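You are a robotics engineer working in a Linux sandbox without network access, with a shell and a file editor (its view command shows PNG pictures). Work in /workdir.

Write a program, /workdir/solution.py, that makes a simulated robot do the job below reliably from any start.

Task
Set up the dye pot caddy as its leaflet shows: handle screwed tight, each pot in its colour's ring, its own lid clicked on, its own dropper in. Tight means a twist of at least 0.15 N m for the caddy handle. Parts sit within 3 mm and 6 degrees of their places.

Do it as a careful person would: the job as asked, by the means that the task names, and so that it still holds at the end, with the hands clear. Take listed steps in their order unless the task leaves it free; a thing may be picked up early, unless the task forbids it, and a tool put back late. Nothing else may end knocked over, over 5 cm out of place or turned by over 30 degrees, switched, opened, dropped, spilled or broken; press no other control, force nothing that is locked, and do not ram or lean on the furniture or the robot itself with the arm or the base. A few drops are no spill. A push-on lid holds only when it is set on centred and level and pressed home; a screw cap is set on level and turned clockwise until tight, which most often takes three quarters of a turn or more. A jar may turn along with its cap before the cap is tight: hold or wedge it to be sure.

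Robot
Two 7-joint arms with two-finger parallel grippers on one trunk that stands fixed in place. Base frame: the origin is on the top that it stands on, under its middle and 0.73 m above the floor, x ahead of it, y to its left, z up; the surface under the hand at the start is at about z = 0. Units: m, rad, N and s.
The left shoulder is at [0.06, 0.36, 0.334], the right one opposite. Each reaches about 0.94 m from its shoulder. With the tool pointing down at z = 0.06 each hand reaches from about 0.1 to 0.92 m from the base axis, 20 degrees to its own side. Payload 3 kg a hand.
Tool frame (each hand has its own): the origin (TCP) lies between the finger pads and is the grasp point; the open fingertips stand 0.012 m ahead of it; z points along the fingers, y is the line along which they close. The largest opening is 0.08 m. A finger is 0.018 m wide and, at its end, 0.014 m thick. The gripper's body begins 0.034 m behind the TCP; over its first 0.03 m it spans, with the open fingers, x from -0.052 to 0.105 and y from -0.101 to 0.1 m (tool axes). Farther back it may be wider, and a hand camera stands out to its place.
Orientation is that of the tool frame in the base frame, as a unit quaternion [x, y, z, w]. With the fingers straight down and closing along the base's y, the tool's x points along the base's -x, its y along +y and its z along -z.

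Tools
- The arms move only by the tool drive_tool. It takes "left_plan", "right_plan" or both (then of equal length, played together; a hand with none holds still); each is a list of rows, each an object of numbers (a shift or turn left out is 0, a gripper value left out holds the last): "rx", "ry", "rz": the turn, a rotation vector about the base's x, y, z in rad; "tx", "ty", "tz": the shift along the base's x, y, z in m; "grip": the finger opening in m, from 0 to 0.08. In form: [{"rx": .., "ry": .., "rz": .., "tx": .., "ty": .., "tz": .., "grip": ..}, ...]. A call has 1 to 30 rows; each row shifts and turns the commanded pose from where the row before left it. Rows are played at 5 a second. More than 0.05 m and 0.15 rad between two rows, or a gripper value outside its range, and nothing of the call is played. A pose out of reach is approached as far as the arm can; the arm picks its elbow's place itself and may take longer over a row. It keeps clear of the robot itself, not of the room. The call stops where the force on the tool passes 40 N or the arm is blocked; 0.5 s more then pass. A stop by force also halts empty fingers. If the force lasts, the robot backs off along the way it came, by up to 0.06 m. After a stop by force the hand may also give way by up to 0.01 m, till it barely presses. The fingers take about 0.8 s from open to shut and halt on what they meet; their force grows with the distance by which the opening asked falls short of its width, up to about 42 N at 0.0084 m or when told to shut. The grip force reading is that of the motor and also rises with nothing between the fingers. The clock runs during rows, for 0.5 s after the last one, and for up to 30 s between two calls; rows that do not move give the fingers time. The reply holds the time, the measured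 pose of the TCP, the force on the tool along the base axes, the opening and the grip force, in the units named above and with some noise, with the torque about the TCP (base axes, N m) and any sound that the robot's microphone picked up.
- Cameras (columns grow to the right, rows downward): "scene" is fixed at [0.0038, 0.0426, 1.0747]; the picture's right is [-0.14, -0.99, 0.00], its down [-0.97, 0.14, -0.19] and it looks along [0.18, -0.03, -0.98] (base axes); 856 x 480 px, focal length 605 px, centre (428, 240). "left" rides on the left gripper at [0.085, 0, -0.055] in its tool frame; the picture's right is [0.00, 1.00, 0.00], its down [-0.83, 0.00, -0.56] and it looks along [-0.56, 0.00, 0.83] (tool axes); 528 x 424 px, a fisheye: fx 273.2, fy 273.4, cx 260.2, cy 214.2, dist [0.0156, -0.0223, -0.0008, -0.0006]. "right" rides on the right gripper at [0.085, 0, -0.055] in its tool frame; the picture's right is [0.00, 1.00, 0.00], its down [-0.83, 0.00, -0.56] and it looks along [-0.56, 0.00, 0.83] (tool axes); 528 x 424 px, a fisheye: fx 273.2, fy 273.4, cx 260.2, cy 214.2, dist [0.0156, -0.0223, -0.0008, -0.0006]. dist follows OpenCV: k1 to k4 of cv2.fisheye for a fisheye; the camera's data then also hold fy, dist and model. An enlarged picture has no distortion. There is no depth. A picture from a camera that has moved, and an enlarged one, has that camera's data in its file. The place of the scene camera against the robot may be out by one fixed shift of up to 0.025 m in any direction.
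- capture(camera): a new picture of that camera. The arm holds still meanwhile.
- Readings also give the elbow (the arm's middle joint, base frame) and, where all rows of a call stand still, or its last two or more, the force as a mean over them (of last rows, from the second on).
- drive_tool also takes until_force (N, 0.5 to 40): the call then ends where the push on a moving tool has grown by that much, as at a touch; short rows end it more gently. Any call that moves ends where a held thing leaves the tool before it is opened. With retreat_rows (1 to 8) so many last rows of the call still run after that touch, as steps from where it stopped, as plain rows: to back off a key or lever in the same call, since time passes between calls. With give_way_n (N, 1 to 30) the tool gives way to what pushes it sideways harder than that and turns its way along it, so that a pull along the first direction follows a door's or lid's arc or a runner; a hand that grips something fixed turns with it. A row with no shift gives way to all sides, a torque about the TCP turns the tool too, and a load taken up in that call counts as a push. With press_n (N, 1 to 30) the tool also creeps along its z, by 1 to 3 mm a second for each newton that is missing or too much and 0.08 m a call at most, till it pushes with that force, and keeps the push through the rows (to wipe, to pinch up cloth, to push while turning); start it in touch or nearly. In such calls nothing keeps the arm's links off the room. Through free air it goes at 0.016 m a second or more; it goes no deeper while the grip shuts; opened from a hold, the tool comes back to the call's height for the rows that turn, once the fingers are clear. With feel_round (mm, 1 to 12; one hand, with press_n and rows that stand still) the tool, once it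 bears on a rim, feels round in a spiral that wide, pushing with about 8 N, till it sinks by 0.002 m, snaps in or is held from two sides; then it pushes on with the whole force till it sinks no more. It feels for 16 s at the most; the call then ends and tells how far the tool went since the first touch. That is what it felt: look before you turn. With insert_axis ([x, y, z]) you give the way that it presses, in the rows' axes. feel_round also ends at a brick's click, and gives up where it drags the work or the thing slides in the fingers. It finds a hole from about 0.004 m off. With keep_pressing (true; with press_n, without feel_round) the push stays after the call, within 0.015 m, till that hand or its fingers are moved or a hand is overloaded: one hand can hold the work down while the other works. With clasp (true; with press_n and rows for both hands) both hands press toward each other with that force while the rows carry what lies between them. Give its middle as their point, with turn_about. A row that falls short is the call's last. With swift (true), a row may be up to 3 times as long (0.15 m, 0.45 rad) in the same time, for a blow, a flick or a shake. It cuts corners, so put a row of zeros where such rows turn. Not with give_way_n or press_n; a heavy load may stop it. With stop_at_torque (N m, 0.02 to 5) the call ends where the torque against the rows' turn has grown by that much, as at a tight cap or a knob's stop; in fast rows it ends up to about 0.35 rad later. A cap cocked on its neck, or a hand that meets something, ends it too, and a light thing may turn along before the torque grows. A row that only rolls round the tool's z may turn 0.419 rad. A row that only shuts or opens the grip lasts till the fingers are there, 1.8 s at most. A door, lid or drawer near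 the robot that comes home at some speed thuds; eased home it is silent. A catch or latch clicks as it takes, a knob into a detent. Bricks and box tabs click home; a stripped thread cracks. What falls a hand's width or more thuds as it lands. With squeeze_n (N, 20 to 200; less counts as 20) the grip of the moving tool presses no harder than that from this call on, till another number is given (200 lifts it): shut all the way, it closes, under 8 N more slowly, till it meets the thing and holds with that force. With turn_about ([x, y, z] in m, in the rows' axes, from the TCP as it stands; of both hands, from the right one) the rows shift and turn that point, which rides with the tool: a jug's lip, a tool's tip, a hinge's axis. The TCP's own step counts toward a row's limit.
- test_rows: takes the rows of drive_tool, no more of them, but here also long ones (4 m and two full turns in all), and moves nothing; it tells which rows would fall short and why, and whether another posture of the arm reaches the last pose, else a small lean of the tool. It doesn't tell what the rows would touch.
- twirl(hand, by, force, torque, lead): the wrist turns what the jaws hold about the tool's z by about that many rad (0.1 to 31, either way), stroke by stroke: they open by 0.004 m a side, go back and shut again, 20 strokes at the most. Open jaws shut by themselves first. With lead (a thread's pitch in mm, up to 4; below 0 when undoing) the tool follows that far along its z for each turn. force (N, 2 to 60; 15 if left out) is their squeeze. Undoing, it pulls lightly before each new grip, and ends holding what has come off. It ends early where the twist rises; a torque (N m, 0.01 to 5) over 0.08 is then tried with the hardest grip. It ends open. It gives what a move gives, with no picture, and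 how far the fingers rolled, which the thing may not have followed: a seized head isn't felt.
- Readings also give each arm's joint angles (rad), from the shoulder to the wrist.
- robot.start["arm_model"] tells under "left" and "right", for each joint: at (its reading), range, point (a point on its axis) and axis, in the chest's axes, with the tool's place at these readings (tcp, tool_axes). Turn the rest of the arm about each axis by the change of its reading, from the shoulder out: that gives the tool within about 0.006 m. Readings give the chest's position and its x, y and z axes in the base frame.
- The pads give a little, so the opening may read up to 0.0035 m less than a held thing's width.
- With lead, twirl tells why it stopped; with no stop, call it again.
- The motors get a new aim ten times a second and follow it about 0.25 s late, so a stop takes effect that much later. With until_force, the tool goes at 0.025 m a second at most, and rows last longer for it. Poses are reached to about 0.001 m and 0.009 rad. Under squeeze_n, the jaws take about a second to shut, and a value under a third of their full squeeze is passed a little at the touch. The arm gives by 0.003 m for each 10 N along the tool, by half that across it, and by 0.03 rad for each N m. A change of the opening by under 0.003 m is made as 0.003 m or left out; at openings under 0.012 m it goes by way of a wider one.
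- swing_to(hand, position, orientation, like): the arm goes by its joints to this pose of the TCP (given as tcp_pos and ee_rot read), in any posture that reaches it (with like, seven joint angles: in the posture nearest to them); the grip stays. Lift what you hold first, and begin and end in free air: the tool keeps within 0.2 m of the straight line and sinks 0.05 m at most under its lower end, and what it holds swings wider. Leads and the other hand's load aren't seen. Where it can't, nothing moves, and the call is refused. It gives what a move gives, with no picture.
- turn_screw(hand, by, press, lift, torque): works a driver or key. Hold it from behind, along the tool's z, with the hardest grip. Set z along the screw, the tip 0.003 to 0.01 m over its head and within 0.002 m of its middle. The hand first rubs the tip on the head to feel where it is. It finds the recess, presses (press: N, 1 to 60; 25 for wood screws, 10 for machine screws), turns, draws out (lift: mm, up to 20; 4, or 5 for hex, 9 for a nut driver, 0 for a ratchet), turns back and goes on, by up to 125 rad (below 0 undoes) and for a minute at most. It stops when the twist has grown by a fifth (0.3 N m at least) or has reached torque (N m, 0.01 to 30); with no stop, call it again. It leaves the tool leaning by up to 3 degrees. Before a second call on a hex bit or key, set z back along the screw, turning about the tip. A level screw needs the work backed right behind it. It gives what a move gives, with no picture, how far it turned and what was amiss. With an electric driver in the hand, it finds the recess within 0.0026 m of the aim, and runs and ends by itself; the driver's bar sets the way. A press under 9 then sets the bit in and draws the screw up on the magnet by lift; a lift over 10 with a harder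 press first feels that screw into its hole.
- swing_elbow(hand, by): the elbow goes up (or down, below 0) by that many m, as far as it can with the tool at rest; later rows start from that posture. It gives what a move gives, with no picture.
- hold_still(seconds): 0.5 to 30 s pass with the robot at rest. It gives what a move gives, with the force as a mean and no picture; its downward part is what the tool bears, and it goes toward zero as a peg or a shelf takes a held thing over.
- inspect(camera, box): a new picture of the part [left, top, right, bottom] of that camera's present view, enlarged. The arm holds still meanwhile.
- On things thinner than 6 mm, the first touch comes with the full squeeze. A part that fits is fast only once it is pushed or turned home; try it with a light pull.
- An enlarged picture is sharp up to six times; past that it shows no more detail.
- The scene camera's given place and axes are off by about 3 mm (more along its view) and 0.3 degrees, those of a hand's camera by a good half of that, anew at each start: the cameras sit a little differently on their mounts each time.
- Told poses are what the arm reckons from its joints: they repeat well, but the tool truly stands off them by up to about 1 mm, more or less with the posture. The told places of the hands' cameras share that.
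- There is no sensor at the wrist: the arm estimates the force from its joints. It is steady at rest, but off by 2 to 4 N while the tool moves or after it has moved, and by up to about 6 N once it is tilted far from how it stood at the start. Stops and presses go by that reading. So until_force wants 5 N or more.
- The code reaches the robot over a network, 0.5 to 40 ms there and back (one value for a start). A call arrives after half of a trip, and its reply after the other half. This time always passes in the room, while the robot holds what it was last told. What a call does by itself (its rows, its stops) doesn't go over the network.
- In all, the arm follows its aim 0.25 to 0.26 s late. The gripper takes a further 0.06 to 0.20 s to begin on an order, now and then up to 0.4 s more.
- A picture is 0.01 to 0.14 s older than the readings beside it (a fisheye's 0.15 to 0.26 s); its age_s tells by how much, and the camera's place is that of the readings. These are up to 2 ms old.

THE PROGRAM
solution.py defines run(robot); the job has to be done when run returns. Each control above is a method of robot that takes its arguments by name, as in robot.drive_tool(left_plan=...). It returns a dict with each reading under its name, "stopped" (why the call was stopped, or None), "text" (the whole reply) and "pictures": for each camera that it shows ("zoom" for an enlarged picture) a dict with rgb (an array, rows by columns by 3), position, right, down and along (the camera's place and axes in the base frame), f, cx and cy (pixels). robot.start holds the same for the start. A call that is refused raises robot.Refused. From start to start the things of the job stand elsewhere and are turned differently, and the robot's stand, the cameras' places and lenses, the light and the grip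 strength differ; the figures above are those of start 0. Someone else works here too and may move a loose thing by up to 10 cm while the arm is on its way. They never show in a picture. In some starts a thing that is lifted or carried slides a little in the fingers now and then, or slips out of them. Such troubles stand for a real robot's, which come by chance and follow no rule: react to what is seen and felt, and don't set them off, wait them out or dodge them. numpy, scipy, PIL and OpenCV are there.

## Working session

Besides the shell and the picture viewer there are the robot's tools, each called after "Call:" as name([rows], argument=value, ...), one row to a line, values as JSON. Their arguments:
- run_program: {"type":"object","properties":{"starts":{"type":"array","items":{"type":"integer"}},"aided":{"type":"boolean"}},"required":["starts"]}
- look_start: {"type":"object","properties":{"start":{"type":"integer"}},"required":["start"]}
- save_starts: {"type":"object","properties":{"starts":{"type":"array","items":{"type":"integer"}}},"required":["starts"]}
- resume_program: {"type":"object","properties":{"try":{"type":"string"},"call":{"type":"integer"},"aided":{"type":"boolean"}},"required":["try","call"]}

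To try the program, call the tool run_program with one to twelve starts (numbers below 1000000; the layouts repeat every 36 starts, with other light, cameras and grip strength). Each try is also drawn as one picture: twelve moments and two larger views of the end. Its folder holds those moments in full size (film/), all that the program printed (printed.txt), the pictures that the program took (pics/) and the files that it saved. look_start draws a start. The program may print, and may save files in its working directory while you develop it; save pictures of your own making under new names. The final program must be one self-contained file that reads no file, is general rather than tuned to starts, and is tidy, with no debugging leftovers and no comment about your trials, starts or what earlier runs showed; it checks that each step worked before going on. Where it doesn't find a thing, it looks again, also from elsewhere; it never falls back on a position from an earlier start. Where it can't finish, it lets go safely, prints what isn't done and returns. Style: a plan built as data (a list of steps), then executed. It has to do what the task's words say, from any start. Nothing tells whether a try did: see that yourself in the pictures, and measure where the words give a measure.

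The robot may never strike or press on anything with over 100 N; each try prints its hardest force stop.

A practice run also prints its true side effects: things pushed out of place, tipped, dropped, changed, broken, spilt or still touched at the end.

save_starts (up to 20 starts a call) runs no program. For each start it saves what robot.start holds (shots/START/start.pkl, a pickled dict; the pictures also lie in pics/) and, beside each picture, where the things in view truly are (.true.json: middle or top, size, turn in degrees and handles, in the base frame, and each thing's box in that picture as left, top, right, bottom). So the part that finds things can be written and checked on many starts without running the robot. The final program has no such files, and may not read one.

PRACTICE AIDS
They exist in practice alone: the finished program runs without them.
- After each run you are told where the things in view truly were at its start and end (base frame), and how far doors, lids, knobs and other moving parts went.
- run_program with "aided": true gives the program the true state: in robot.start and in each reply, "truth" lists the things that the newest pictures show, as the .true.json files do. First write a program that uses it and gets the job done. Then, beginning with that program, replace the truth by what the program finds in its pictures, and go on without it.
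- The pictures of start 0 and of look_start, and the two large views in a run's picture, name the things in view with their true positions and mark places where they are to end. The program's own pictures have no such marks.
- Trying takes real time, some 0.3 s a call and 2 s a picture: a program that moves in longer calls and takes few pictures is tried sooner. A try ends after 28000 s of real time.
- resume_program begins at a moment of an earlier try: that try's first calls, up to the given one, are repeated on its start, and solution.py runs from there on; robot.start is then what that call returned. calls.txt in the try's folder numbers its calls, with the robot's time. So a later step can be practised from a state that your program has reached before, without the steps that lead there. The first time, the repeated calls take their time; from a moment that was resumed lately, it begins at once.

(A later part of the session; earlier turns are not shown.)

View /tmp/ends.png

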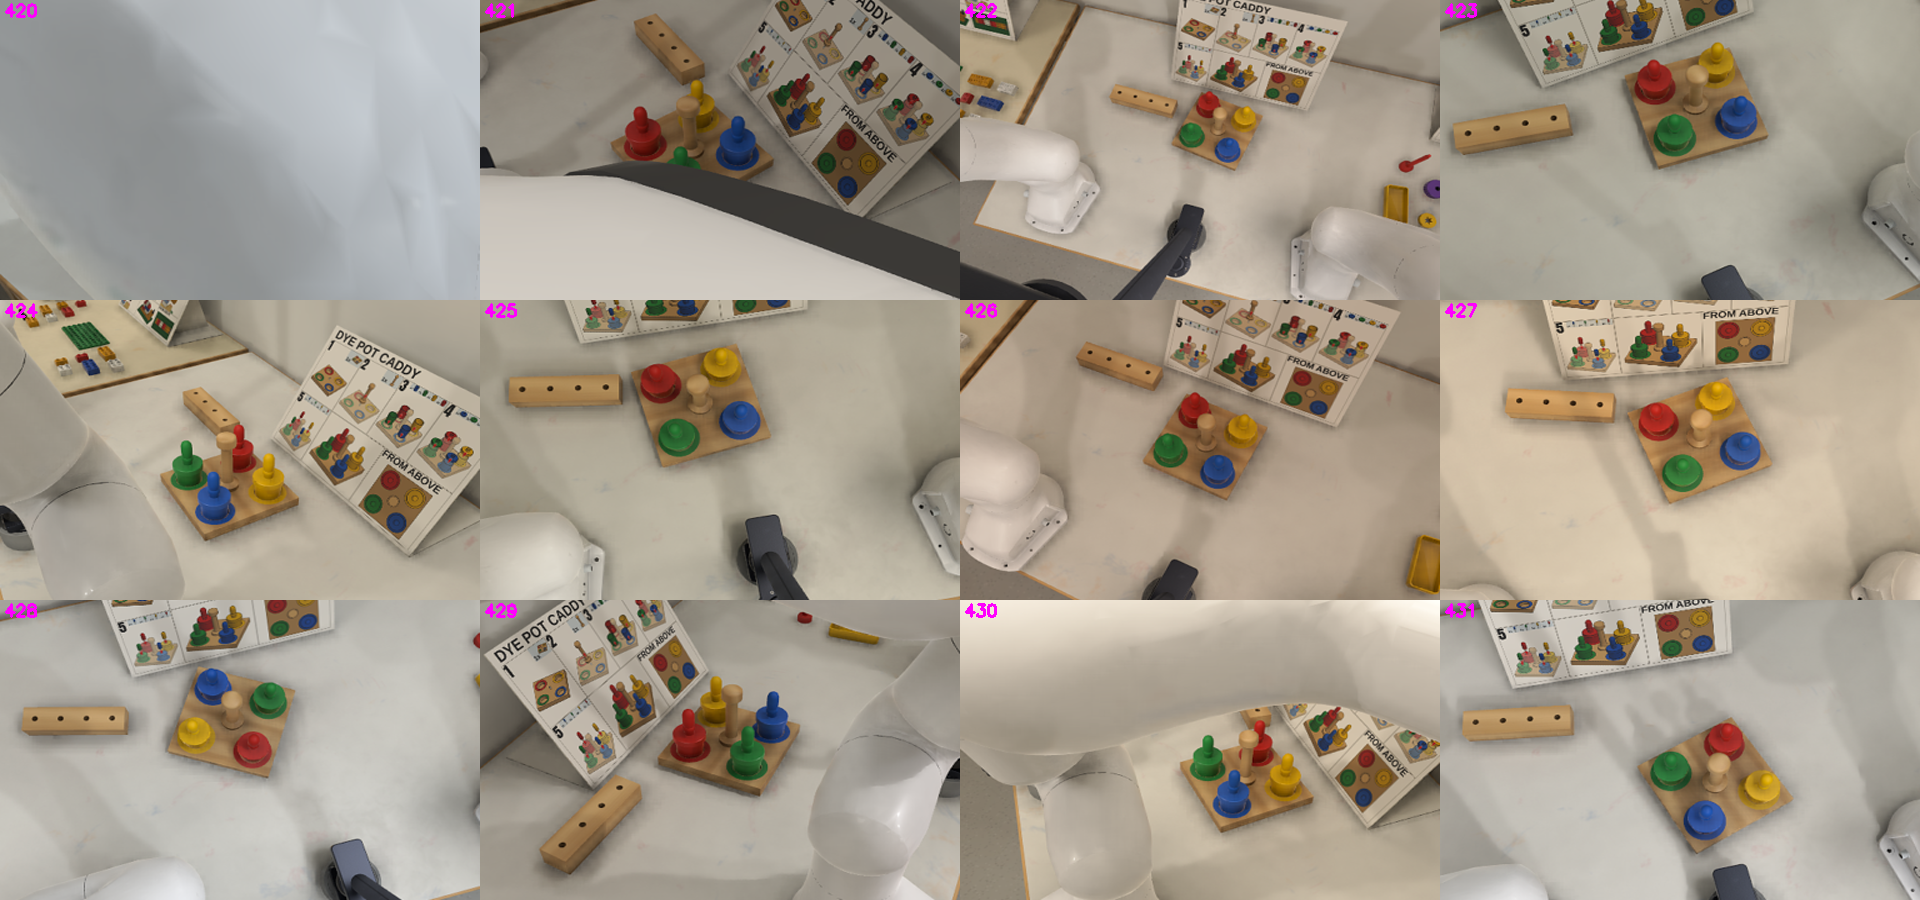

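View /workdir/runs/050_start423/film.png

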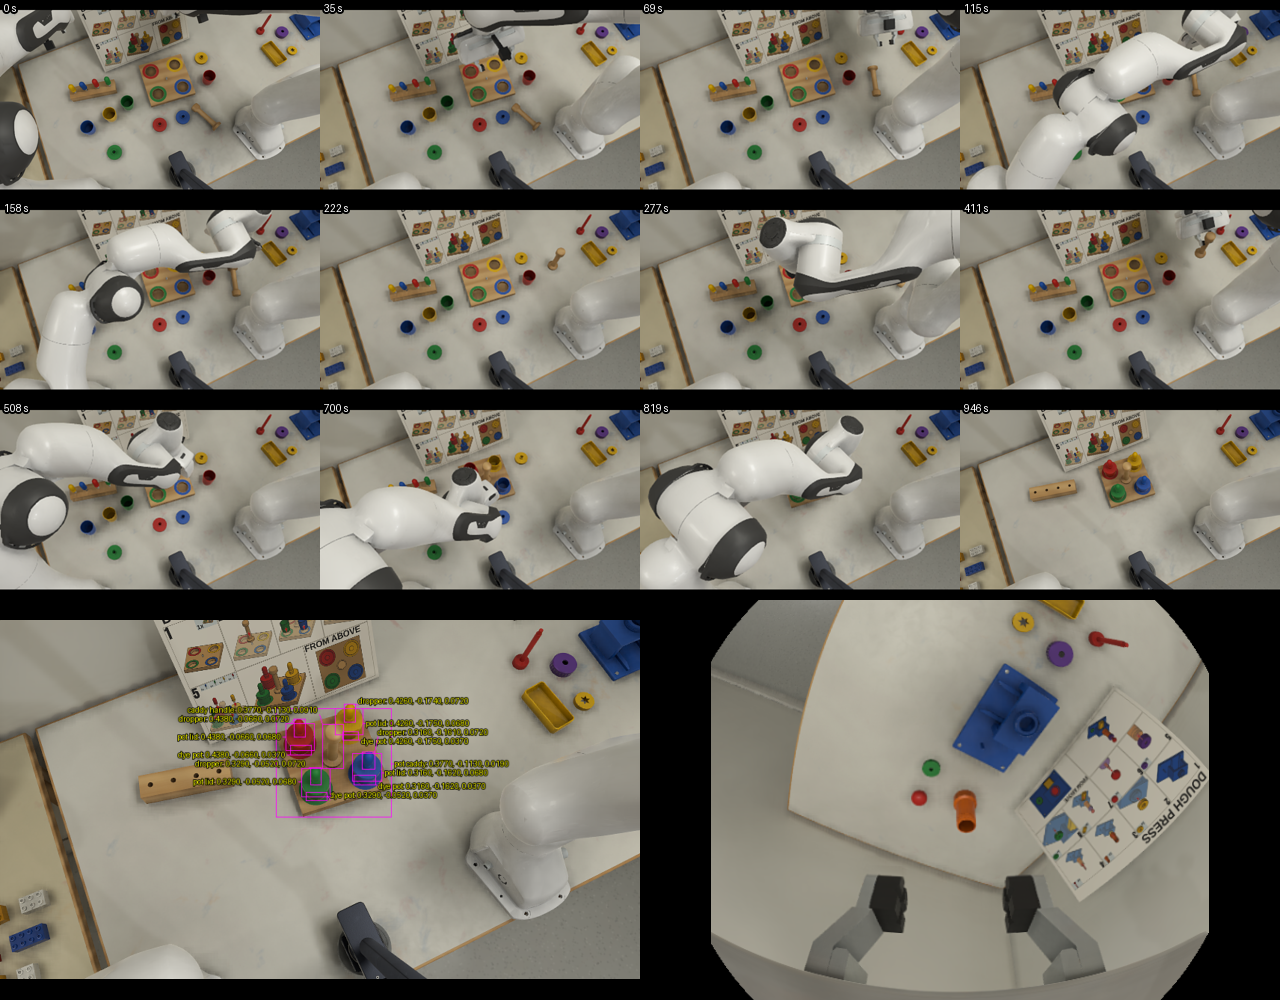

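```bash
cd /workdir && python - <<'EOF'
import cv2,glob,numpy as np
rows=[]
for s in (420,421):
    fs=sorted(glob.glob(f'runs/050_start{s}/pics/*.png'),key=lambda f:int(f.split('/')[-1].split('_')[0]))
    full=[f for f in fs if 'zoom' not in f]
    ims=[]
    for f in (full[-3],full[-1],fs[-1]):
        im=cv2.resize(cv2.imread(f),(528,424)); cv2.putText(im,f'{s} '+f.split('/')[-1],(4,16),0,.55,(255,0,255),2); ims.append(im)
    rows.append(np.hstack(ims))
cv2.imwrite('/tmp/sheet.png',np.vstack(rows))
EOF
```

```text
(no output)
```

View /tmp/sheet.png

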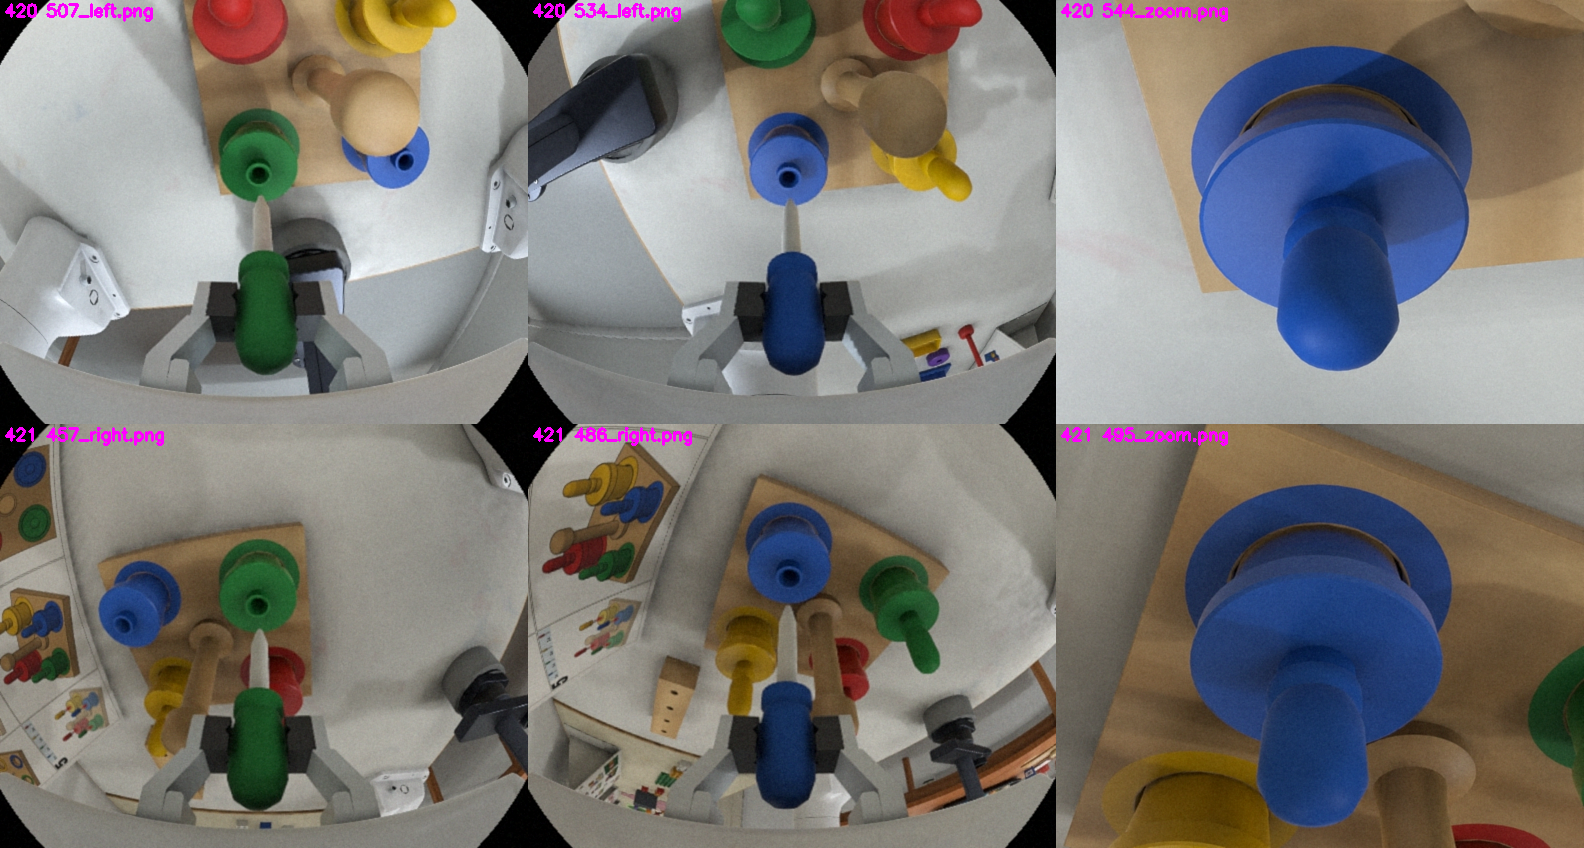

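Call:
run_program(starts=[432,433,434,435,436,437,438,439,440,441,442,443])

```text
start 432: the program ran to its end; ended at 712 s after 496 calls; force stops 0; side effects: none; picture: runs/051_start432/film.png
truly, at the start (base frame, m): pot caddy middle [0.341, -0.159, 0.019], turned 172.0 degrees; dye pot middle [0.242, -0.342, 0.029], turned 66.0 degrees; dropper middle [0.354, 0.223, 0.058], turned -108.0 degrees; dye pot middle [0.174, 0.129, 0.029], turned -117.0 degrees; dropper middle [0.382, 0.314, 0.058], turned -108.0 degrees; dye pot middle [0.158, -0.164, 0.029], turned 115.0 degrees; dropper middle [0.339, 0.177, 0.058], turned -108.0 degrees; dye pot middle [0.328, 0.069, 0.029], turned -75.0 degrees; dropper middle [0.368, 0.271, 0.058], turned -108.0 degrees; caddy handle middle [0.387, -0.393, 0.02], turned 63.0 degrees; pot lid middle [0.133, 0.24, 0.011], turned -135.0 degrees; pot lid middle [0.204, 0.041, 0.011], turned -83.0 degrees; pot lid middle [0.236, 0.373, 0.011], turned -150.0 degrees; pot lid middle [0.111, 0.024, 0.011], turned 32.0 degrees; dye pot caddy leaflet middle [0.576, -0.103, 0.133], turned -90.0 degrees; dropper block middle [0.36, 0.246, 0.02], turned -108.0 degrees
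truly, at the end (base frame, m): pot caddy middle [0.342, -0.158, 0.019], turned 172.0 degrees; dye pot middle [0.389, -0.22, 0.037], turned 13.0 degrees; dropper middle [0.39, -0.22, 0.072], turned -93.0 degrees; dye pot middle [0.28, -0.207, 0.037], turned 117.0 degrees; dropper middle [0.281, -0.207, 0.072], turned 4.0 degrees; dye pot middle [0.404, -0.112, 0.037], turned -177.0 degrees; dropper middle [0.404, -0.112, 0.072], turned -4.0 degrees; dye pot middle [0.294, -0.097, 0.037], turned 45.0 degrees; dropper middle [0.294, -0.098, 0.072], turned 4.0 degrees; caddy handle middle [0.342, -0.158, 0.091], turned 66.0 degrees; pot lid middle [0.389, -0.22, 0.068], turned -91.0 degrees; pot lid middle [0.28, -0.207, 0.068], turned 135.0 degrees; pot lid middle [0.404, -0.112, 0.068], turned -121.0 degrees; pot lid middle [0.294, -0.097, 0.068], turned 63.0 degrees
set the green pot in its ring: something has been moved
The caddy is set up.

start 433: the program ran to its end; ended at 650 s after 460 calls; force stops 0; side effects: none; picture: runs/051_start433/film.png
truly, at the start (base frame, m): pot caddy middle [0.283, 0.049, 0.019], turned 170.0 degrees; dye pot middle [0.435, -0.142, 0.029], turned 155.0 degrees; dropper middle [0.478, 0.171, 0.058], turned -89.0 degrees; dye pot middle [0.302, 0.287, 0.029], turned -133.0 degrees; dropper middle [0.475, 0.266, 0.058], turned -89.0 degrees; dye pot middle [0.342, -0.177, 0.029], turned -157.0 degrees; dropper middle [0.479, 0.123, 0.058], turned -89.0 degrees; dye pot middle [0.447, -0.012, 0.029], turned -106.0 degrees; dropper middle [0.476, 0.221, 0.058], turned -89.0 degrees; caddy handle middle [0.463, -0.306, 0.02], turned 85.0 degrees; pot lid middle [0.19, 0.243, 0.011], turned -55.0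 degrees; pot lid middle [0.266, -0.32, 0.011], turned -76.0 degrees; pot lid middle [0.469, 0.385, 0.011], turned -103.0 degrees; pot lid middle [0.571, -0.31, 0.011], turned -165.0 degrees; dye pot caddy leaflet middle [0.624, -0.01, 0.133], turned -90.0 degrees; dropper block middle [0.476, 0.195, 0.02], turned -89.0 degrees
truly, at the end (base frame, m): pot caddy middle [0.282, 0.051, 0.019], turned 170.0 degrees; dye pot middle [0.327, -0.012, 0.037], turned 175.0 degrees; dropper middle [0.328, -0.012, 0.072], turned 142.0 degrees; dye pot middle [0.22, 0.006, 0.037], turned -179.0 degrees; dropper middle [0.22, 0.006, 0.072], turned -174.0 degrees; dye pot middle [0.345, 0.096, 0.037], turned -115.0 degrees; dropper middle [0.346, 0.097, 0.072], turned -53.0 degrees; dye pot middle [0.238, 0.115, 0.037], turned -71.0 degrees; dropper middle [0.237, 0.115, 0.072], turned -30.0 degrees; caddy handle middle [0.282, 0.051, 0.091], turned 14.0 degrees; pot lid middle [0.327, -0.012, 0.068], turned -57.0 degrees; pot lid middle [0.22, 0.006, 0.068], turned 34.0 degrees; pot lid middle [0.345, 0.096, 0.068], turned 22.0 degrees; pot lid middle [0.238, 0.115, 0.068], turned 61.0 degrees
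The caddy is set up.

start 434: the program ran to its end; ended at 749 s after 515 calls; force stops 0; side effects: none; picture: runs/051_start434/film.png
truly, at the start (base frame, m): pot caddy middle [0.365, -0.023, 0.019], turned -84.0 degrees; dye pot middle [0.393, -0.31, 0.029], turned 156.0 degrees; dropper middle [0.397, 0.214, 0.058], turned -81.0 degrees; dye pot middle [0.56, 0.288, 0.029], turned -118.0 degrees; dropper middle [0.381, 0.308, 0.058], turned -81.0 degrees; dye pot middle [0.381, -0.184, 0.029], turned -146.0 degrees; dropper middle [0.405, 0.167, 0.058], turned -81.0 degrees; dye pot middle [0.276, 0.16, 0.029], turned 24.0 degrees; dropper middle [0.389, 0.263, 0.058], turned -81.0 degrees; caddy handle middle [0.448, -0.393, 0.02], turned 0.0 degrees; pot lid middle [0.163, 0.147, 0.011], turned -163.0 degrees; pot lid middle [0.19, -0.079, 0.011], turned -132.0 degrees; pot lid middle [0.189, 0.269, 0.011], turned 79.0 degrees; pot lid middle [0.238, -0.32, 0.011], turned 60.0 degrees; dye pot caddy leaflet middle [0.612, -0.074, 0.133], turned -92.0 degrees; dropper block middle [0.392, 0.238, 0.02], turned -81.0 degrees
truly, at the end (base frame, m): pot caddy middle [0.365, -0.024, 0.019], turned -82.0 degrees; dye pot middle [0.412, 0.038, 0.037], turned -164.0 degrees; dropper middle [0.412, 0.037, 0.072], turned -111.0 degrees; dye pot middle [0.426, -0.071, 0.037], turned -161.0 degrees; dropper middle [0.426, -0.071, 0.072], turned 160.0 degrees; dye pot middle [0.303, 0.024, 0.037], turned 140.0 degrees; dropper middle [0.303, 0.024, 0.072], turned 25.0 degrees; dye pot middle [0.318, -0.087, 0.037], turned -21.0 degrees; dropper middle [0.319, -0.087, 0.072], turned -170.0 degrees; caddy handle middle [0.365, -0.024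, 0.091], turned 52.0 degrees; pot lid middle [0.412, 0.038, 0.068], turned -119.0 degrees; pot lid middle [0.426, -0.071, 0.068], turned -156.0 degrees; pot lid middle [0.303, 0.024, 0.068], turned -39.0 degrees; pot lid middle [0.318, -0.087, 0.068], turned -158.0 degrees
set the red pot in its ring: the red pot slipped out of the fingers
The caddy is set up.

start 435: the program ran to its end; ended at 984 s after 650 calls; force stops 0; side effects: none; picture: runs/051_start435/film.png
truly, at the start (base frame, m): pot caddy middle [0.193, -0.091, 0.019], turned -17.0 degrees; dye pot middle [0.151, -0.265, 0.029], turned -163.0 degrees; dropper middle [0.412, 0.088, 0.058], turned -73.0 degrees; dye pot middle [0.284, 0.13, 0.029], turned 52.0 degrees; dropper middle [0.382, 0.178, 0.058], turned -73.0 degrees; dye pot middle [0.465, -0.368, 0.029], turned 96.0 degrees; dropper middle [0.426, 0.042, 0.058], turned -73.0 degrees; dye pot middle [0.104, 0.139, 0.029], turned 34.0 degrees; dropper middle [0.396, 0.135, 0.058], turned -73.0 degrees; caddy handle middle [0.348, -0.43, 0.02], turned 3.0 degrees; pot lid middle [0.421, -0.143, 0.011], turned -10.0 degrees; pot lid middle [0.185, -0.352, 0.011], turned -176.0 degrees; pot lid middle [0.387, 0.291, 0.011], turned 120.0 degrees; pot lid middle [0.273, -0.267, 0.011], turned -20.0 degrees; dye pot caddy leaflet middle [0.599, -0.071, 0.133], turned -94.0 degrees; dropper block middle [0.403, 0.111, 0.02], turned -73.0 degrees
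truly, at the end (base frame, m): pot caddy middle [0.193, -0.09, 0.019], turned -16.0 degrees; dye pot middle [0.154, -0.022, 0.037], turned -155.0 degrees; dropper middle [0.153, -0.022, 0.072], turned 174.0 degrees; dye pot middle [0.26, -0.052, 0.037], turned 51.0 degrees; dropper middle [0.259, -0.052, 0.072], turned -178.0 degrees; dye pot middle [0.125, -0.129, 0.037], turned 14.0 degrees; dropper middle [0.125, -0.13, 0.072], turned -58.0 degrees; dye pot middle [0.23, -0.158, 0.037], turned 19.0 degrees; dropper middle [0.231, -0.159, 0.072], turned -134.0 degrees; caddy handle middle [0.193, -0.09, 0.091], turned -30.0 degrees; pot lid middle [0.154, -0.022, 0.068], turned 131.0 degrees; pot lid middle [0.26, -0.052, 0.068], turned 58.0 degrees; pot lid middle [0.125, -0.129, 0.068], turned 54.0 degrees; pot lid middle [0.23, -0.158, 0.068], turned -110.0 degrees
set the green pot in its ring: the green pot is not where it was
click the yellow lid on: there is no room to put the yellow lid down
The caddy is set up.

start 436: the program ran to its end; ended at 653 s after 455 calls; force stops 0; side effects: none; picture: runs/051_start436/film.png
truly, at the start (base frame, m): pot caddy middle [0.204, -0.062, 0.019], turned 102.0 degrees; dye pot middle [0.403, -0.151, 0.029], turned 174.0 degrees; dropper middle [0.426, 0.099, 0.058], turned -94.0 degrees; dye pot middle [0.323, 0.295, 0.029], turned 143.0 degrees; dropper middle [0.431, 0.194, 0.058], turned -94.0 degrees; dye pot middle [0.458, -0.447, 0.029], turned -124.0 degrees; dropper middle [0.422, 0.051, 0.058], turned -94.0 degrees; dye pot middle [0.555, 0.178, 0.029], turned -83.0 degrees; dropper middle [0.428, 0.149, 0.058], turned -94.0 degrees; caddy handle middle [0.325, -0.345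, 0.02], turned 77.0 degrees; pot lid middle [0.41, -0.071, 0.011], turned -93.0 degrees; pot lid middle [0.433, -0.295, 0.011], turned 156.0 degrees; pot lid middle [0.215, 0.186, 0.011], turned -54.0 degrees; pot lid middle [0.35, -0.518, 0.011], turned 145.0 degrees; dropper block middle [0.426, 0.123, 0.02], turned -94.0 degrees; dye pot caddy leaflet middle [0.617, -0.13, 0.133], turned -88.0 degrees
truly, at the end (base frame, m): pot caddy middle [0.205, -0.06, 0.019], turned 103.0 degrees; dye pot middle [0.164, -0.127, 0.037], turned 8.0 degrees; dropper middle [0.165, -0.127, 0.072], turned -96.0 degrees; dye pot middle [0.139, -0.019, 0.037], turned -137.0 degrees; dropper middle [0.139, -0.02, 0.072], turned -81.0 degrees; dye pot middle [0.271, -0.102, 0.037], turned -134.0 degrees; dropper middle [0.272, -0.102, 0.072], turned 152.0 degrees; dye pot middle [0.246, 0.007, 0.037], turned -130.0 degrees; dropper middle [0.247, 0.007, 0.072], turned -81.0 degrees; caddy handle middle [0.205, -0.06, 0.091], turned 29.0 degrees; pot lid middle [0.164, -0.127, 0.068], turned 131.0 degrees; pot lid middle [0.139, -0.019, 0.068], turned 132.0 degrees; pot lid middle [0.271, -0.102, 0.068], turned -11.0 degrees; pot lid middle [0.246, 0.007, 0.068], turned 91.0 degrees
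The caddy is set up.

start 437: the program ran to its end; ended at 929 s after 642 calls; force stops 0; side effects: none; picture: runs/051_start437/film.png
truly, at the start (base frame, m): pot caddy middle [0.389, 0.015, 0.019], turned -87.0 degrees; dye pot middle [0.199, -0.332, 0.029], turned 125.0 degrees; dropper middle [0.419, 0.259, 0.058], turned -95.0 degrees; dye pot middle [0.206, 0.192, 0.029], turned -121.0 degrees; dropper middle [0.425, 0.353, 0.058], turned -95.0 degrees; dye pot middle [0.488, -0.285, 0.029], turned -71.0 degrees; dropper middle [0.415, 0.211, 0.058], turned -95.0 degrees; dye pot middle [0.314, 0.175, 0.029], turned -40.0 degrees; dropper middle [0.422, 0.309, 0.058], turned -95.0 degrees; caddy handle middle [0.175, -0.198, 0.02], turned -45.0 degrees; pot lid middle [0.326, 0.355, 0.011], turned -151.0 degrees; pot lid middle [0.333, -0.181, 0.011], turned -61.0 degrees; dye pot caddy leaflet middle [0.608, -0.019, 0.133], turned -90.0 degrees; dropper block middle [0.419, 0.283, 0.02], turned -95.0 degrees; white two-by-three brick middle [0.353, 0.651, 0.012], turned 88.0 degrees
truly, at the end (base frame, m): pot caddy middle [0.388, 0.016, 0.019], turned -86.0 degrees; dye pot middle [0.439, 0.075, 0.037], turned 136.0 degrees; dropper middle [0.439, 0.076, 0.072], turned -114.0 degrees; dye pot middle [0.447, -0.036, 0.037], turned 146.0 degrees; dropper middle [0.447, -0.036, 0.072], turned -69.0 degrees; dye pot middle [0.33, 0.067, 0.037], turned -57.0 degrees; dropper middle [0.33, 0.067, 0.072], turned -38.0 degrees; dye pot middle [0.337, -0.042, 0.037], turned -28.0 degrees; dropper middle [0.336, -0.042, 0.072], turned -61.0 degrees; caddy handle middle [0.388, 0.016, 0.091], turned 41.0 degrees; pot lid middle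 [0.439, 0.075, 0.068], turned 24.0 degrees; pot lid middle [0.447, -0.036, 0.068], turned 16.0 degrees; pot lid middle [0.33, 0.067, 0.068], turned -118.0 degrees; pot lid middle [0.337, -0.042, 0.068], turned 175.0 degrees
set the green pot in its ring: something has been moved
click the red lid on: the red lid slipped out of the fingers
put the yellow dropper in: the yellow dropper slipped out of the fingers
The caddy is set up.

start 438: the program ran to its end; ended at 622 s after 463 calls; force stops 0; side effects: none; picture: runs/051_start438/film.png
truly, at the start (base frame, m): pot caddy middle [0.396, -0.119, 0.019], turned 171.0 degrees; dye pot middle [0.227, -0.359, 0.029], turned 58.0 degrees; dropper middle [0.473, 0.092, 0.058], turned -81.0 degrees; dye pot middle [0.326, 0.356, 0.029], turned 175.0 degrees; dropper middle [0.456, 0.185, 0.058], turned -81.0 degrees; dye pot middle [0.193, -0.216, 0.029], turned 36.0 degrees; dropper middle [0.48, 0.044, 0.058], turned -81.0 degrees; dye pot middle [0.236, 0.296, 0.029], turned -19.0 degrees; dropper middle [0.464, 0.141, 0.058], turned -81.0 degrees; caddy handle middle [0.44, -0.325, 0.02], turned 79.0 degrees; pot lid middle [0.288, 0.088, 0.011], turned 4.0 degrees; pot lid middle [0.392, -0.497, 0.011], turned 3.0 degrees; pot lid middle [0.1, 0.102, 0.011], turned -54.0 degrees; pot lid middle [0.226, -0.01, 0.011], turned 77.0 degrees; dye pot caddy leaflet middle [0.624, -0.11, 0.133], turned -90.0 degrees; dropper block middle [0.467, 0.115, 0.02], turned -81.0 degrees
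truly, at the end (base frame, m): pot caddy middle [0.395, -0.119, 0.019], turned 173.0 degrees; dye pot middle [0.444, -0.18, 0.037], turned -1.0 degrees; dropper middle [0.443, -0.18, 0.072], turned 143.0 degrees; dye pot middle [0.333, -0.167, 0.037], turned -19.0 degrees; dropper middle [0.333, -0.167, 0.072], turned 167.0 degrees; dye pot middle [0.457, -0.072, 0.037], turned 52.0 degrees; dropper middle [0.457, -0.073, 0.072], turned -43.0 degrees; dye pot middle [0.348, -0.059, 0.037], turned -169.0 degrees; dropper middle [0.348, -0.06, 0.072], turned -118.0 degrees; caddy handle middle [0.395, -0.119, 0.091], turned 2.0 degrees; pot lid middle [0.444, -0.18, 0.068], turned 16.0 degrees; pot lid middle [0.333, -0.167, 0.068], turned 100.0 degrees; pot lid middle [0.457, -0.072, 0.068], turned 21.0 degrees; pot lid middle [0.348, -0.059, 0.068], turned 63.0 degrees
The caddy is set up.

start 439: the program ran to its end; ended at 701 s after 486 calls; force stops 0; side effects: none; picture: runs/051_start439/film.png
truly, at the start (base frame, m): pot caddy middle [0.289, 0.104, 0.019], turned 12.0 degrees; dye pot middle [0.451, -0.253, 0.029], turned 119.0 degrees; dropper middle [0.462, 0.257, 0.058], turned -92.0 degrees; dye pot middle [0.339, 0.405, 0.029], turned 62.0 degrees; dropper middle [0.463, 0.352, 0.058], turned -92.0 degrees; dye pot middle [0.381, -0.09, 0.029], turned 96.0 degrees; dropper middle [0.46, 0.209, 0.058], turned -92.0 degrees; dye pot middle [0.647, 0.271, 0.029], turned 21.0 degrees; dropper middle [0.462, 0.307, 0.058], turned -92.0 degrees; caddy handle middle [0.428, -0.388, 0.02], turned -11.0 degrees; pot lid middle [0.464, 0.09, 0.011], turned -132.0 degrees; pot lid middle [0.239, -0.226, 0.011], turned 66.0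 degrees; pot lid middle [0.327, 0.304, 0.011], turned 89.0 degrees; pot lid middle [0.209, -0.392, 0.011], turned 46.0 degrees; dye pot caddy leaflet middle [0.617, -0.026, 0.133], turned -90.0 degrees; dropper block middle [0.461, 0.281, 0.02], turned -92.0 degrees
truly, at the end (base frame, m): pot caddy middle [0.29, 0.106, 0.019], turned 13.0 degrees; dye pot middle [0.224, 0.147, 0.037], turned -168.0 degrees; dropper middle [0.225, 0.148, 0.072], turned -79.0 degrees; dye pot middle [0.331, 0.172, 0.037], turned -173.0 degrees; dropper middle [0.33, 0.173, 0.072], turned 26.0 degrees; dye pot middle [0.249, 0.04, 0.037], turned 4.0 degrees; dropper middle [0.25, 0.04, 0.072], turned -140.0 degrees; dye pot middle [0.356, 0.065, 0.037], turned -108.0 degrees; dropper middle [0.357, 0.065, 0.072], turned -3.0 degrees; caddy handle middle [0.29, 0.106, 0.091], turned 20.0 degrees; pot lid middle [0.224, 0.147, 0.068], turned -7.0 degrees; pot lid middle [0.331, 0.172, 0.068], turned 99.0 degrees; pot lid middle [0.249, 0.04, 0.068], turned 56.0 degrees; pot lid middle [0.356, 0.065, 0.068], turned -47.0 degrees
The caddy is set up.

start 440: the program ran to its end; ended at 605 s after 439 calls; force stops 0; side effects: none; picture: runs/051_start440/film.png
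truly, at the start (base frame, m): pot caddy middle [0.35, 0.09, 0.019], turned -90.0 degrees; dye pot middle [0.444, -0.072, 0.029], turned 18.0 degrees; dropper middle [0.435, 0.313, 0.058], turned -93.0 degrees; dye pot middle [0.161, 0.129, 0.029], turned 103.0 degrees; dropper middle [0.438, 0.408, 0.058], turned -93.0 degrees; dye pot middle [0.299, -0.175, 0.029], turned 171.0 degrees; dropper middle [0.433, 0.265, 0.058], turned -93.0 degrees; dye pot middle [0.228, 0.401, 0.029], turned 52.0 degrees; dropper middle [0.437, 0.363, 0.058], turned -93.0 degrees; caddy handle middle [0.462, -0.258, 0.02], turned 84.0 degrees; pot lid middle [0.135, 0.032, 0.011], turned 105.0 degrees; pot lid middle [0.316, -0.088, 0.011], turned 36.0 degrees; pot lid middle [0.342, 0.253, 0.011], turned 6.0 degrees; pot lid middle [0.181, -0.087, 0.011], turned 135.0 degrees; dye pot caddy leaflet middle [0.624, 0.092, 0.133], turned -90.0 degrees; dropper block middle [0.435, 0.337, 0.02], turned -93.0 degrees
truly, at the end (base frame, m): pot caddy middle [0.348, 0.091, 0.019], turned -88.0 degrees; dye pot middle [0.401, 0.148, 0.037], turned 73.0 degrees; dropper middle [0.4, 0.148, 0.072], turned 15.0 degrees; dye pot middle [0.405, 0.037, 0.037], turned 68.0 degrees; dropper middle [0.406, 0.036, 0.072], turned -91.0 degrees; dye pot middle [0.291, 0.145, 0.037], turned -141.0 degrees; dropper middle [0.291, 0.145, 0.072], turned -8.0 degrees; dye pot middle [0.294, 0.035, 0.037], turned -19.0 degrees; dropper middle [0.295, 0.035, 0.072], turned -91.0 degrees; caddy handle middle [0.348, 0.091, 0.091], turned 9.0 degrees; pot lid middle [0.401, 0.148, 0.068], turned 78.0 degrees; pot lid middle [0.405, 0.037, 0.068], turned -8.0 degrees; pot lid middle [0.291, 0.145,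 0.068], turned -59.0 degrees; pot lid middle [0.294, 0.035, 0.068], turned 11.0 degrees
The caddy is set up.

start 441: the program ran to its end; ended at 764 s after 537 calls; force stops 0; side effects: none; picture: runs/051_start441/film.png
truly, at the start (base frame, m): pot caddy middle [0.385, 0.132, 0.019], turned -178.0 degrees; dye pot middle [0.305, -0.05, 0.029], turned -14.0 degrees; dropper middle [0.468, 0.33, 0.058], turned -96.0 degrees; dye pot middle [0.146, 0.157, 0.029], turned -177.0 degrees; dropper middle [0.476, 0.424, 0.058], turned -96.0 degrees; dye pot middle [0.358, -0.198, 0.029], turned -180.0 degrees; dropper middle [0.464, 0.281, 0.058], turned -96.0 degrees; dye pot middle [0.219, 0.265, 0.029], turned -61.0 degrees; dropper middle [0.472, 0.379, 0.058], turned -96.0 degrees; caddy handle middle [0.44, -0.057, 0.02], turned 100.0 degrees; pot lid middle [0.137, 0.057, 0.011], turned 105.0 degrees; pot lid middle [0.078, -0.195, 0.011], turned 96.0 degrees; pot lid middle [0.355, 0.465, 0.011], turned -112.0 degrees; pot lid middle [0.143, -0.085, 0.011], turned -78.0 degrees; dye pot caddy leaflet middle [0.625, 0.171, 0.133], turned -90.0 degrees; dropper block middle [0.469, 0.354, 0.02], turned -96.0 degrees
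truly, at the end (base frame, m): pot caddy middle [0.386, 0.131, 0.019], turned -177.0 degrees; dye pot middle [0.444, 0.079, 0.037], turned -92.0 degrees; dropper middle [0.445, 0.078, 0.072], turned -55.0 degrees; dye pot middle [0.335, 0.073, 0.037], turned 141.0 degrees; dropper middle [0.336, 0.073, 0.072], turned -3.0 degrees; dye pot middle [0.439, 0.189, 0.037], turned -125.0 degrees; dropper middle [0.439, 0.189, 0.072], turned -153.0 degrees; dye pot middle [0.329, 0.182, 0.037], turned 177.0 degrees; dropper middle [0.328, 0.182, 0.072], turned -107.0 degrees; caddy handle middle [0.386, 0.131, 0.091], turned -38.0 degrees; pot lid middle [0.444, 0.079, 0.068], turned 19.0 degrees; pot lid middle [0.335, 0.073, 0.068], turned -148.0 degrees; pot lid middle [0.439, 0.189, 0.068], turned 68.0 degrees; pot lid middle [0.329, 0.182, 0.068], turned 33.0 degrees
stand the handle on its stud: the handle slipped out of the fingers
click the green lid on: the green lid slipped out of the fingers
The caddy is set up.

start 442: the program ran to its end; ended at 968 s after 639 calls; force stops 0; side effects: none; picture: runs/051_start442/film.png
truly, at the start (base frame, m): pot caddy middle [0.266, 0.155, 0.019], turned -76.0 degrees; dye pot middle [0.231, -0.131, 0.029], turned -76.0 degrees; dropper middle [0.42, 0.361, 0.058], turned -87.0 degrees; dye pot middle [0.534, 0.446, 0.029], turned 34.0 degrees; dropper middle [0.413, 0.455, 0.058], turned -87.0 degrees; dye pot middle [0.078, -0.185, 0.029], turned -98.0 degrees; dropper middle [0.423, 0.312, 0.058], turned -87.0 degrees; dye pot middle [0.327, 0.355, 0.029], turned -44.0 degrees; dropper middle [0.416, 0.41, 0.058], turned -87.0 degrees; caddy handle middle [0.428, 0.017, 0.02], turned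 92.0 degrees; pot lid middle [0.249, 0.498, 0.011], turned -169.0 degrees; pot lid middle [0.501, -0.191, 0.011], turned -17.0 degrees; pot lid middle [0.06, 0.235, 0.011], turned 105.0 degrees; pot lid middle [0.244, -0.041, 0.011], turned -104.0 degrees; dye pot caddy leaflet middle [0.574, 0.14, 0.133], turned -90.0 degrees; dropper block middle [0.417, 0.384, 0.02], turned -87.0 degrees
truly, at the end (base frame, m): pot caddy middle [0.265, 0.154, 0.019], turned -74.0 degrees; dye pot middle [0.302, 0.221, 0.037], turned -30.0 degrees; dropper middle [0.302, 0.221, 0.072], turned 49.0 degrees; dye pot middle [0.333, 0.115, 0.037], turned 12.0 degrees; dropper middle [0.333, 0.115, 0.072], turned 118.0 degrees; dye pot middle [0.197, 0.191, 0.037], turned 60.0 degrees; dropper middle [0.198, 0.192, 0.072], turned -25.0 degrees; dye pot middle [0.228, 0.086, 0.037], turned 16.0 degrees; dropper middle [0.228, 0.085, 0.072], turned 178.0 degrees; caddy handle middle [0.265, 0.154, 0.091], turned 36.0 degrees; pot lid middle [0.302, 0.221, 0.068], turned 160.0 degrees; pot lid middle [0.333, 0.115, 0.068], turned -121.0 degrees; pot lid middle [0.197, 0.191, 0.068], turned 62.0 degrees; pot lid middle [0.228, 0.086, 0.068], turned 125.0 degrees
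stand the handle on its stud: the handle is not where it was
click the green lid on: there is no room to put the green lid down
The caddy is set up.

start 443: the program ran to its end; ended at 694 s after 493 calls; force stops 0; side effects: none; picture: runs/051_start443/film.png
truly, at the start (base frame, m): pot caddy middle [0.353, -0.092, 0.019], turned -91.0 degrees; dye pot middle [0.419, -0.31, 0.029], turned -168.0 degrees; dropper middle [0.401, 0.107, 0.058], turned -83.0 degrees; dye pot middle [0.324, 0.353, 0.029], turned 8.0 degrees; dropper middle [0.388, 0.201, 0.058], turned -83.0 degrees; dye pot middle [0.31, -0.289, 0.029], turned 50.0 degrees; dropper middle [0.406, 0.059, 0.058], turned -83.0 degrees; dye pot middle [0.575, 0.125, 0.029], turned 11.0 degrees; dropper middle [0.394, 0.156, 0.058], turned -83.0 degrees; caddy handle middle [0.502, -0.473, 0.02], turned 115.0 degrees; pot lid middle [0.127, 0.153, 0.011], turned 116.0 degrees; pot lid middle [0.208, -0.444, 0.011], turned -5.0 degrees; pot lid middle [0.155, 0.013, 0.011], turned 177.0 degrees; dye pot caddy leaflet middle [0.574, -0.137, 0.133], turned -91.0 degrees; dropper block middle [0.396, 0.131, 0.02], turned -83.0 degrees; plunger middle [0.42, -0.625, 0.063], turned 90.0 degrees
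truly, at the end (base frame, m): pot caddy middle [0.353, -0.092, 0.019], turned -90.0 degrees; dye pot middle [0.409, -0.037, 0.037], turned -102.0 degrees; dropper middle [0.409, -0.038, 0.072], turned -113.0 degrees; dye pot middle [0.408, -0.147, 0.037], turned 152.0 degrees; dropper middle [0.408, -0.147, 0.072], turned 156.0 degrees; dropper middle [0.298, -0.036, 0.072], turned -144.0 degrees; dye pot middle [0.298, -0.147, 0.037], turned -178.0 degrees; dropper middle [0.298, -0.147, 0.072], turned -68.0 degrees; caddy handle middle [0.353, -0.092, 0.091], turned 172.0 degrees; pot lid middle [0.409, -0.037, 0.068], turned -156.0 degrees; pot lid middle [0.408, -0.147, 0.068], turned -4.0 degrees; pot lid middle [0.298, -0.036, 0.068], turned -42.0 degrees; pot lid middle [0.298, -0.147, 0.068], turned -59.0 degrees
The caddy is set up.
```

```bash
cd /workdir; python dev/seq.py runs/051_start435 | cut -c1-1000; python dev/seq.py runs/051_start442 | cut -c1-1000; for s in 435 442; do awk '{ if (NR>1 && $2-p>12) print FILENAME, $1, $2-p, $4; p=$2 }' runs/051_start$s/calls.txt; done; cat dev/seq.py
```

```text
ddddSS.CS.CS.CS.CSSS.CS.CS.CS.CdStiddiddiSt.Cidddd[50@78]SdSSSt.CiddiddiSSt.CiidddddStidddddddddddddddddddd[100@160]ddddddddddddddddddddddddddddidStStStSStStStStSStSS[150@245]SdSStSSSStSSSSStSStSSSStSSStSSSSSSStSSSSSt.Ciddidd[200@346]iSt.CidddddSSSSSt.CidddiddiSSt.CiidddddiSSSt.Ciddi[250@419]ddiSt.CiiddddddiSt.CiddiddSS.CS.CS.CS.CSSdS.CS.CS.[300@487]CS.CSiSiSidStddddiSt.CiddddSdSSSt.CiddidddiSSt.Cii[350@586]ddddiSSSdSSt.CiddiddiSt.CiidddddidSt.CiddiddiSt.Ci[400@656]iddddddddiSSdSSStSt.CiddiddiStiddddddSS.CS.CS.CS.C[450@725]SSdS.CS.CS.CS.CSiSiSiSidStddddiSt.CiidddddiSSdSSt.[500@810]CiddiddiSSt.CiiddddiSt.CiddiddiSt.CiiddddddiSt.Cid[550@867]diddiSt.CiididddddiSt.CiddiddiSSt.CiididdddiSt.Cid[600@926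]diddiSSt.CiididdddiSSt.CiddiddiSt.CiididdddiSS
dddSSS.CS.CS.CS.CSSS.CS.CS.CS.CS.CS.CSS.CSSS.CS.CS[50@72]S.CSdSStidddiddiSt.CidddddSSt.CidS.CS.CS.CS.CSSS.C[100@163]S.CS.CS.CSiSiSiSiSSdSStddddiSt.CiddddddSSt.Ciddidd[150@257]iSt.Ciidddddtidddddddddddddddddddddddddddddddddddd[200@348]ddddddddddddddddddddddddddidSSt.CidddiddiSSt.Ciidd[250@423]dddiSSSdSt.CiddiddiSSt.CiidddddiSSSSt.CiddiddiSSt.[300@490]CiiddddddiSSSt.CiddiddiSSt.CiiddddiSSdSt.CiddiddiS[350@558]t.CiidddddiSSt.CiddiddiSSt.CiiddddiSSdSSSStStSStSt[400@623]StStStStSStSStSt.CiddiddiSSStiddddddSS.CS.CS.CS.CS[450@693]SdS.CS.CS.CS.CSiSiSiSiSSdSStddddiSSt.CiidddddddidS[500@782]St.CiddiddiSSt.CiiddddddiSSt.CiddiddiSSt.Ciididddd[550@842]iSSdSt.CiddiddiSSt.CiididdddiSSSSSt.CiddiddiSt.Cii[600@911]diddddiSSSSt.CidddiddiSSt.CiiddiddddiSS
runs/051_start435/calls.txt 32 17.4 drive_tool
runs/051_start435/calls.txt 311 14 drive_tool
runs/051_start435/calls.txt 328 15.1 swing_to
runs/051_start442/calls.txt 32 12.7 swing_to
runs/051_start442/calls.txt 54 30.7 swing_to
runs/051_start442/calls.txt 110 13.6 swing_to
runs/051_start442/calls.txt 118 13.4 swing_to
runs/051_start442/calls.txt 473 12.9 swing_to
import sys
L=[l.split() for l in open(sys.argv[1]+'/calls.txt') if l[0].isdigit()]
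s=''
for l in L:
    s+={'drive_tool':'d','swing_to':'S','inspect':'i','capture':'C','hold_still':'.','test_rows':'t'}.get(l[3],'?')
    if int(l[0])%50==0: s+='[%s@%s]'%(l[0],l[1].split('.')[0])
print(s)
```

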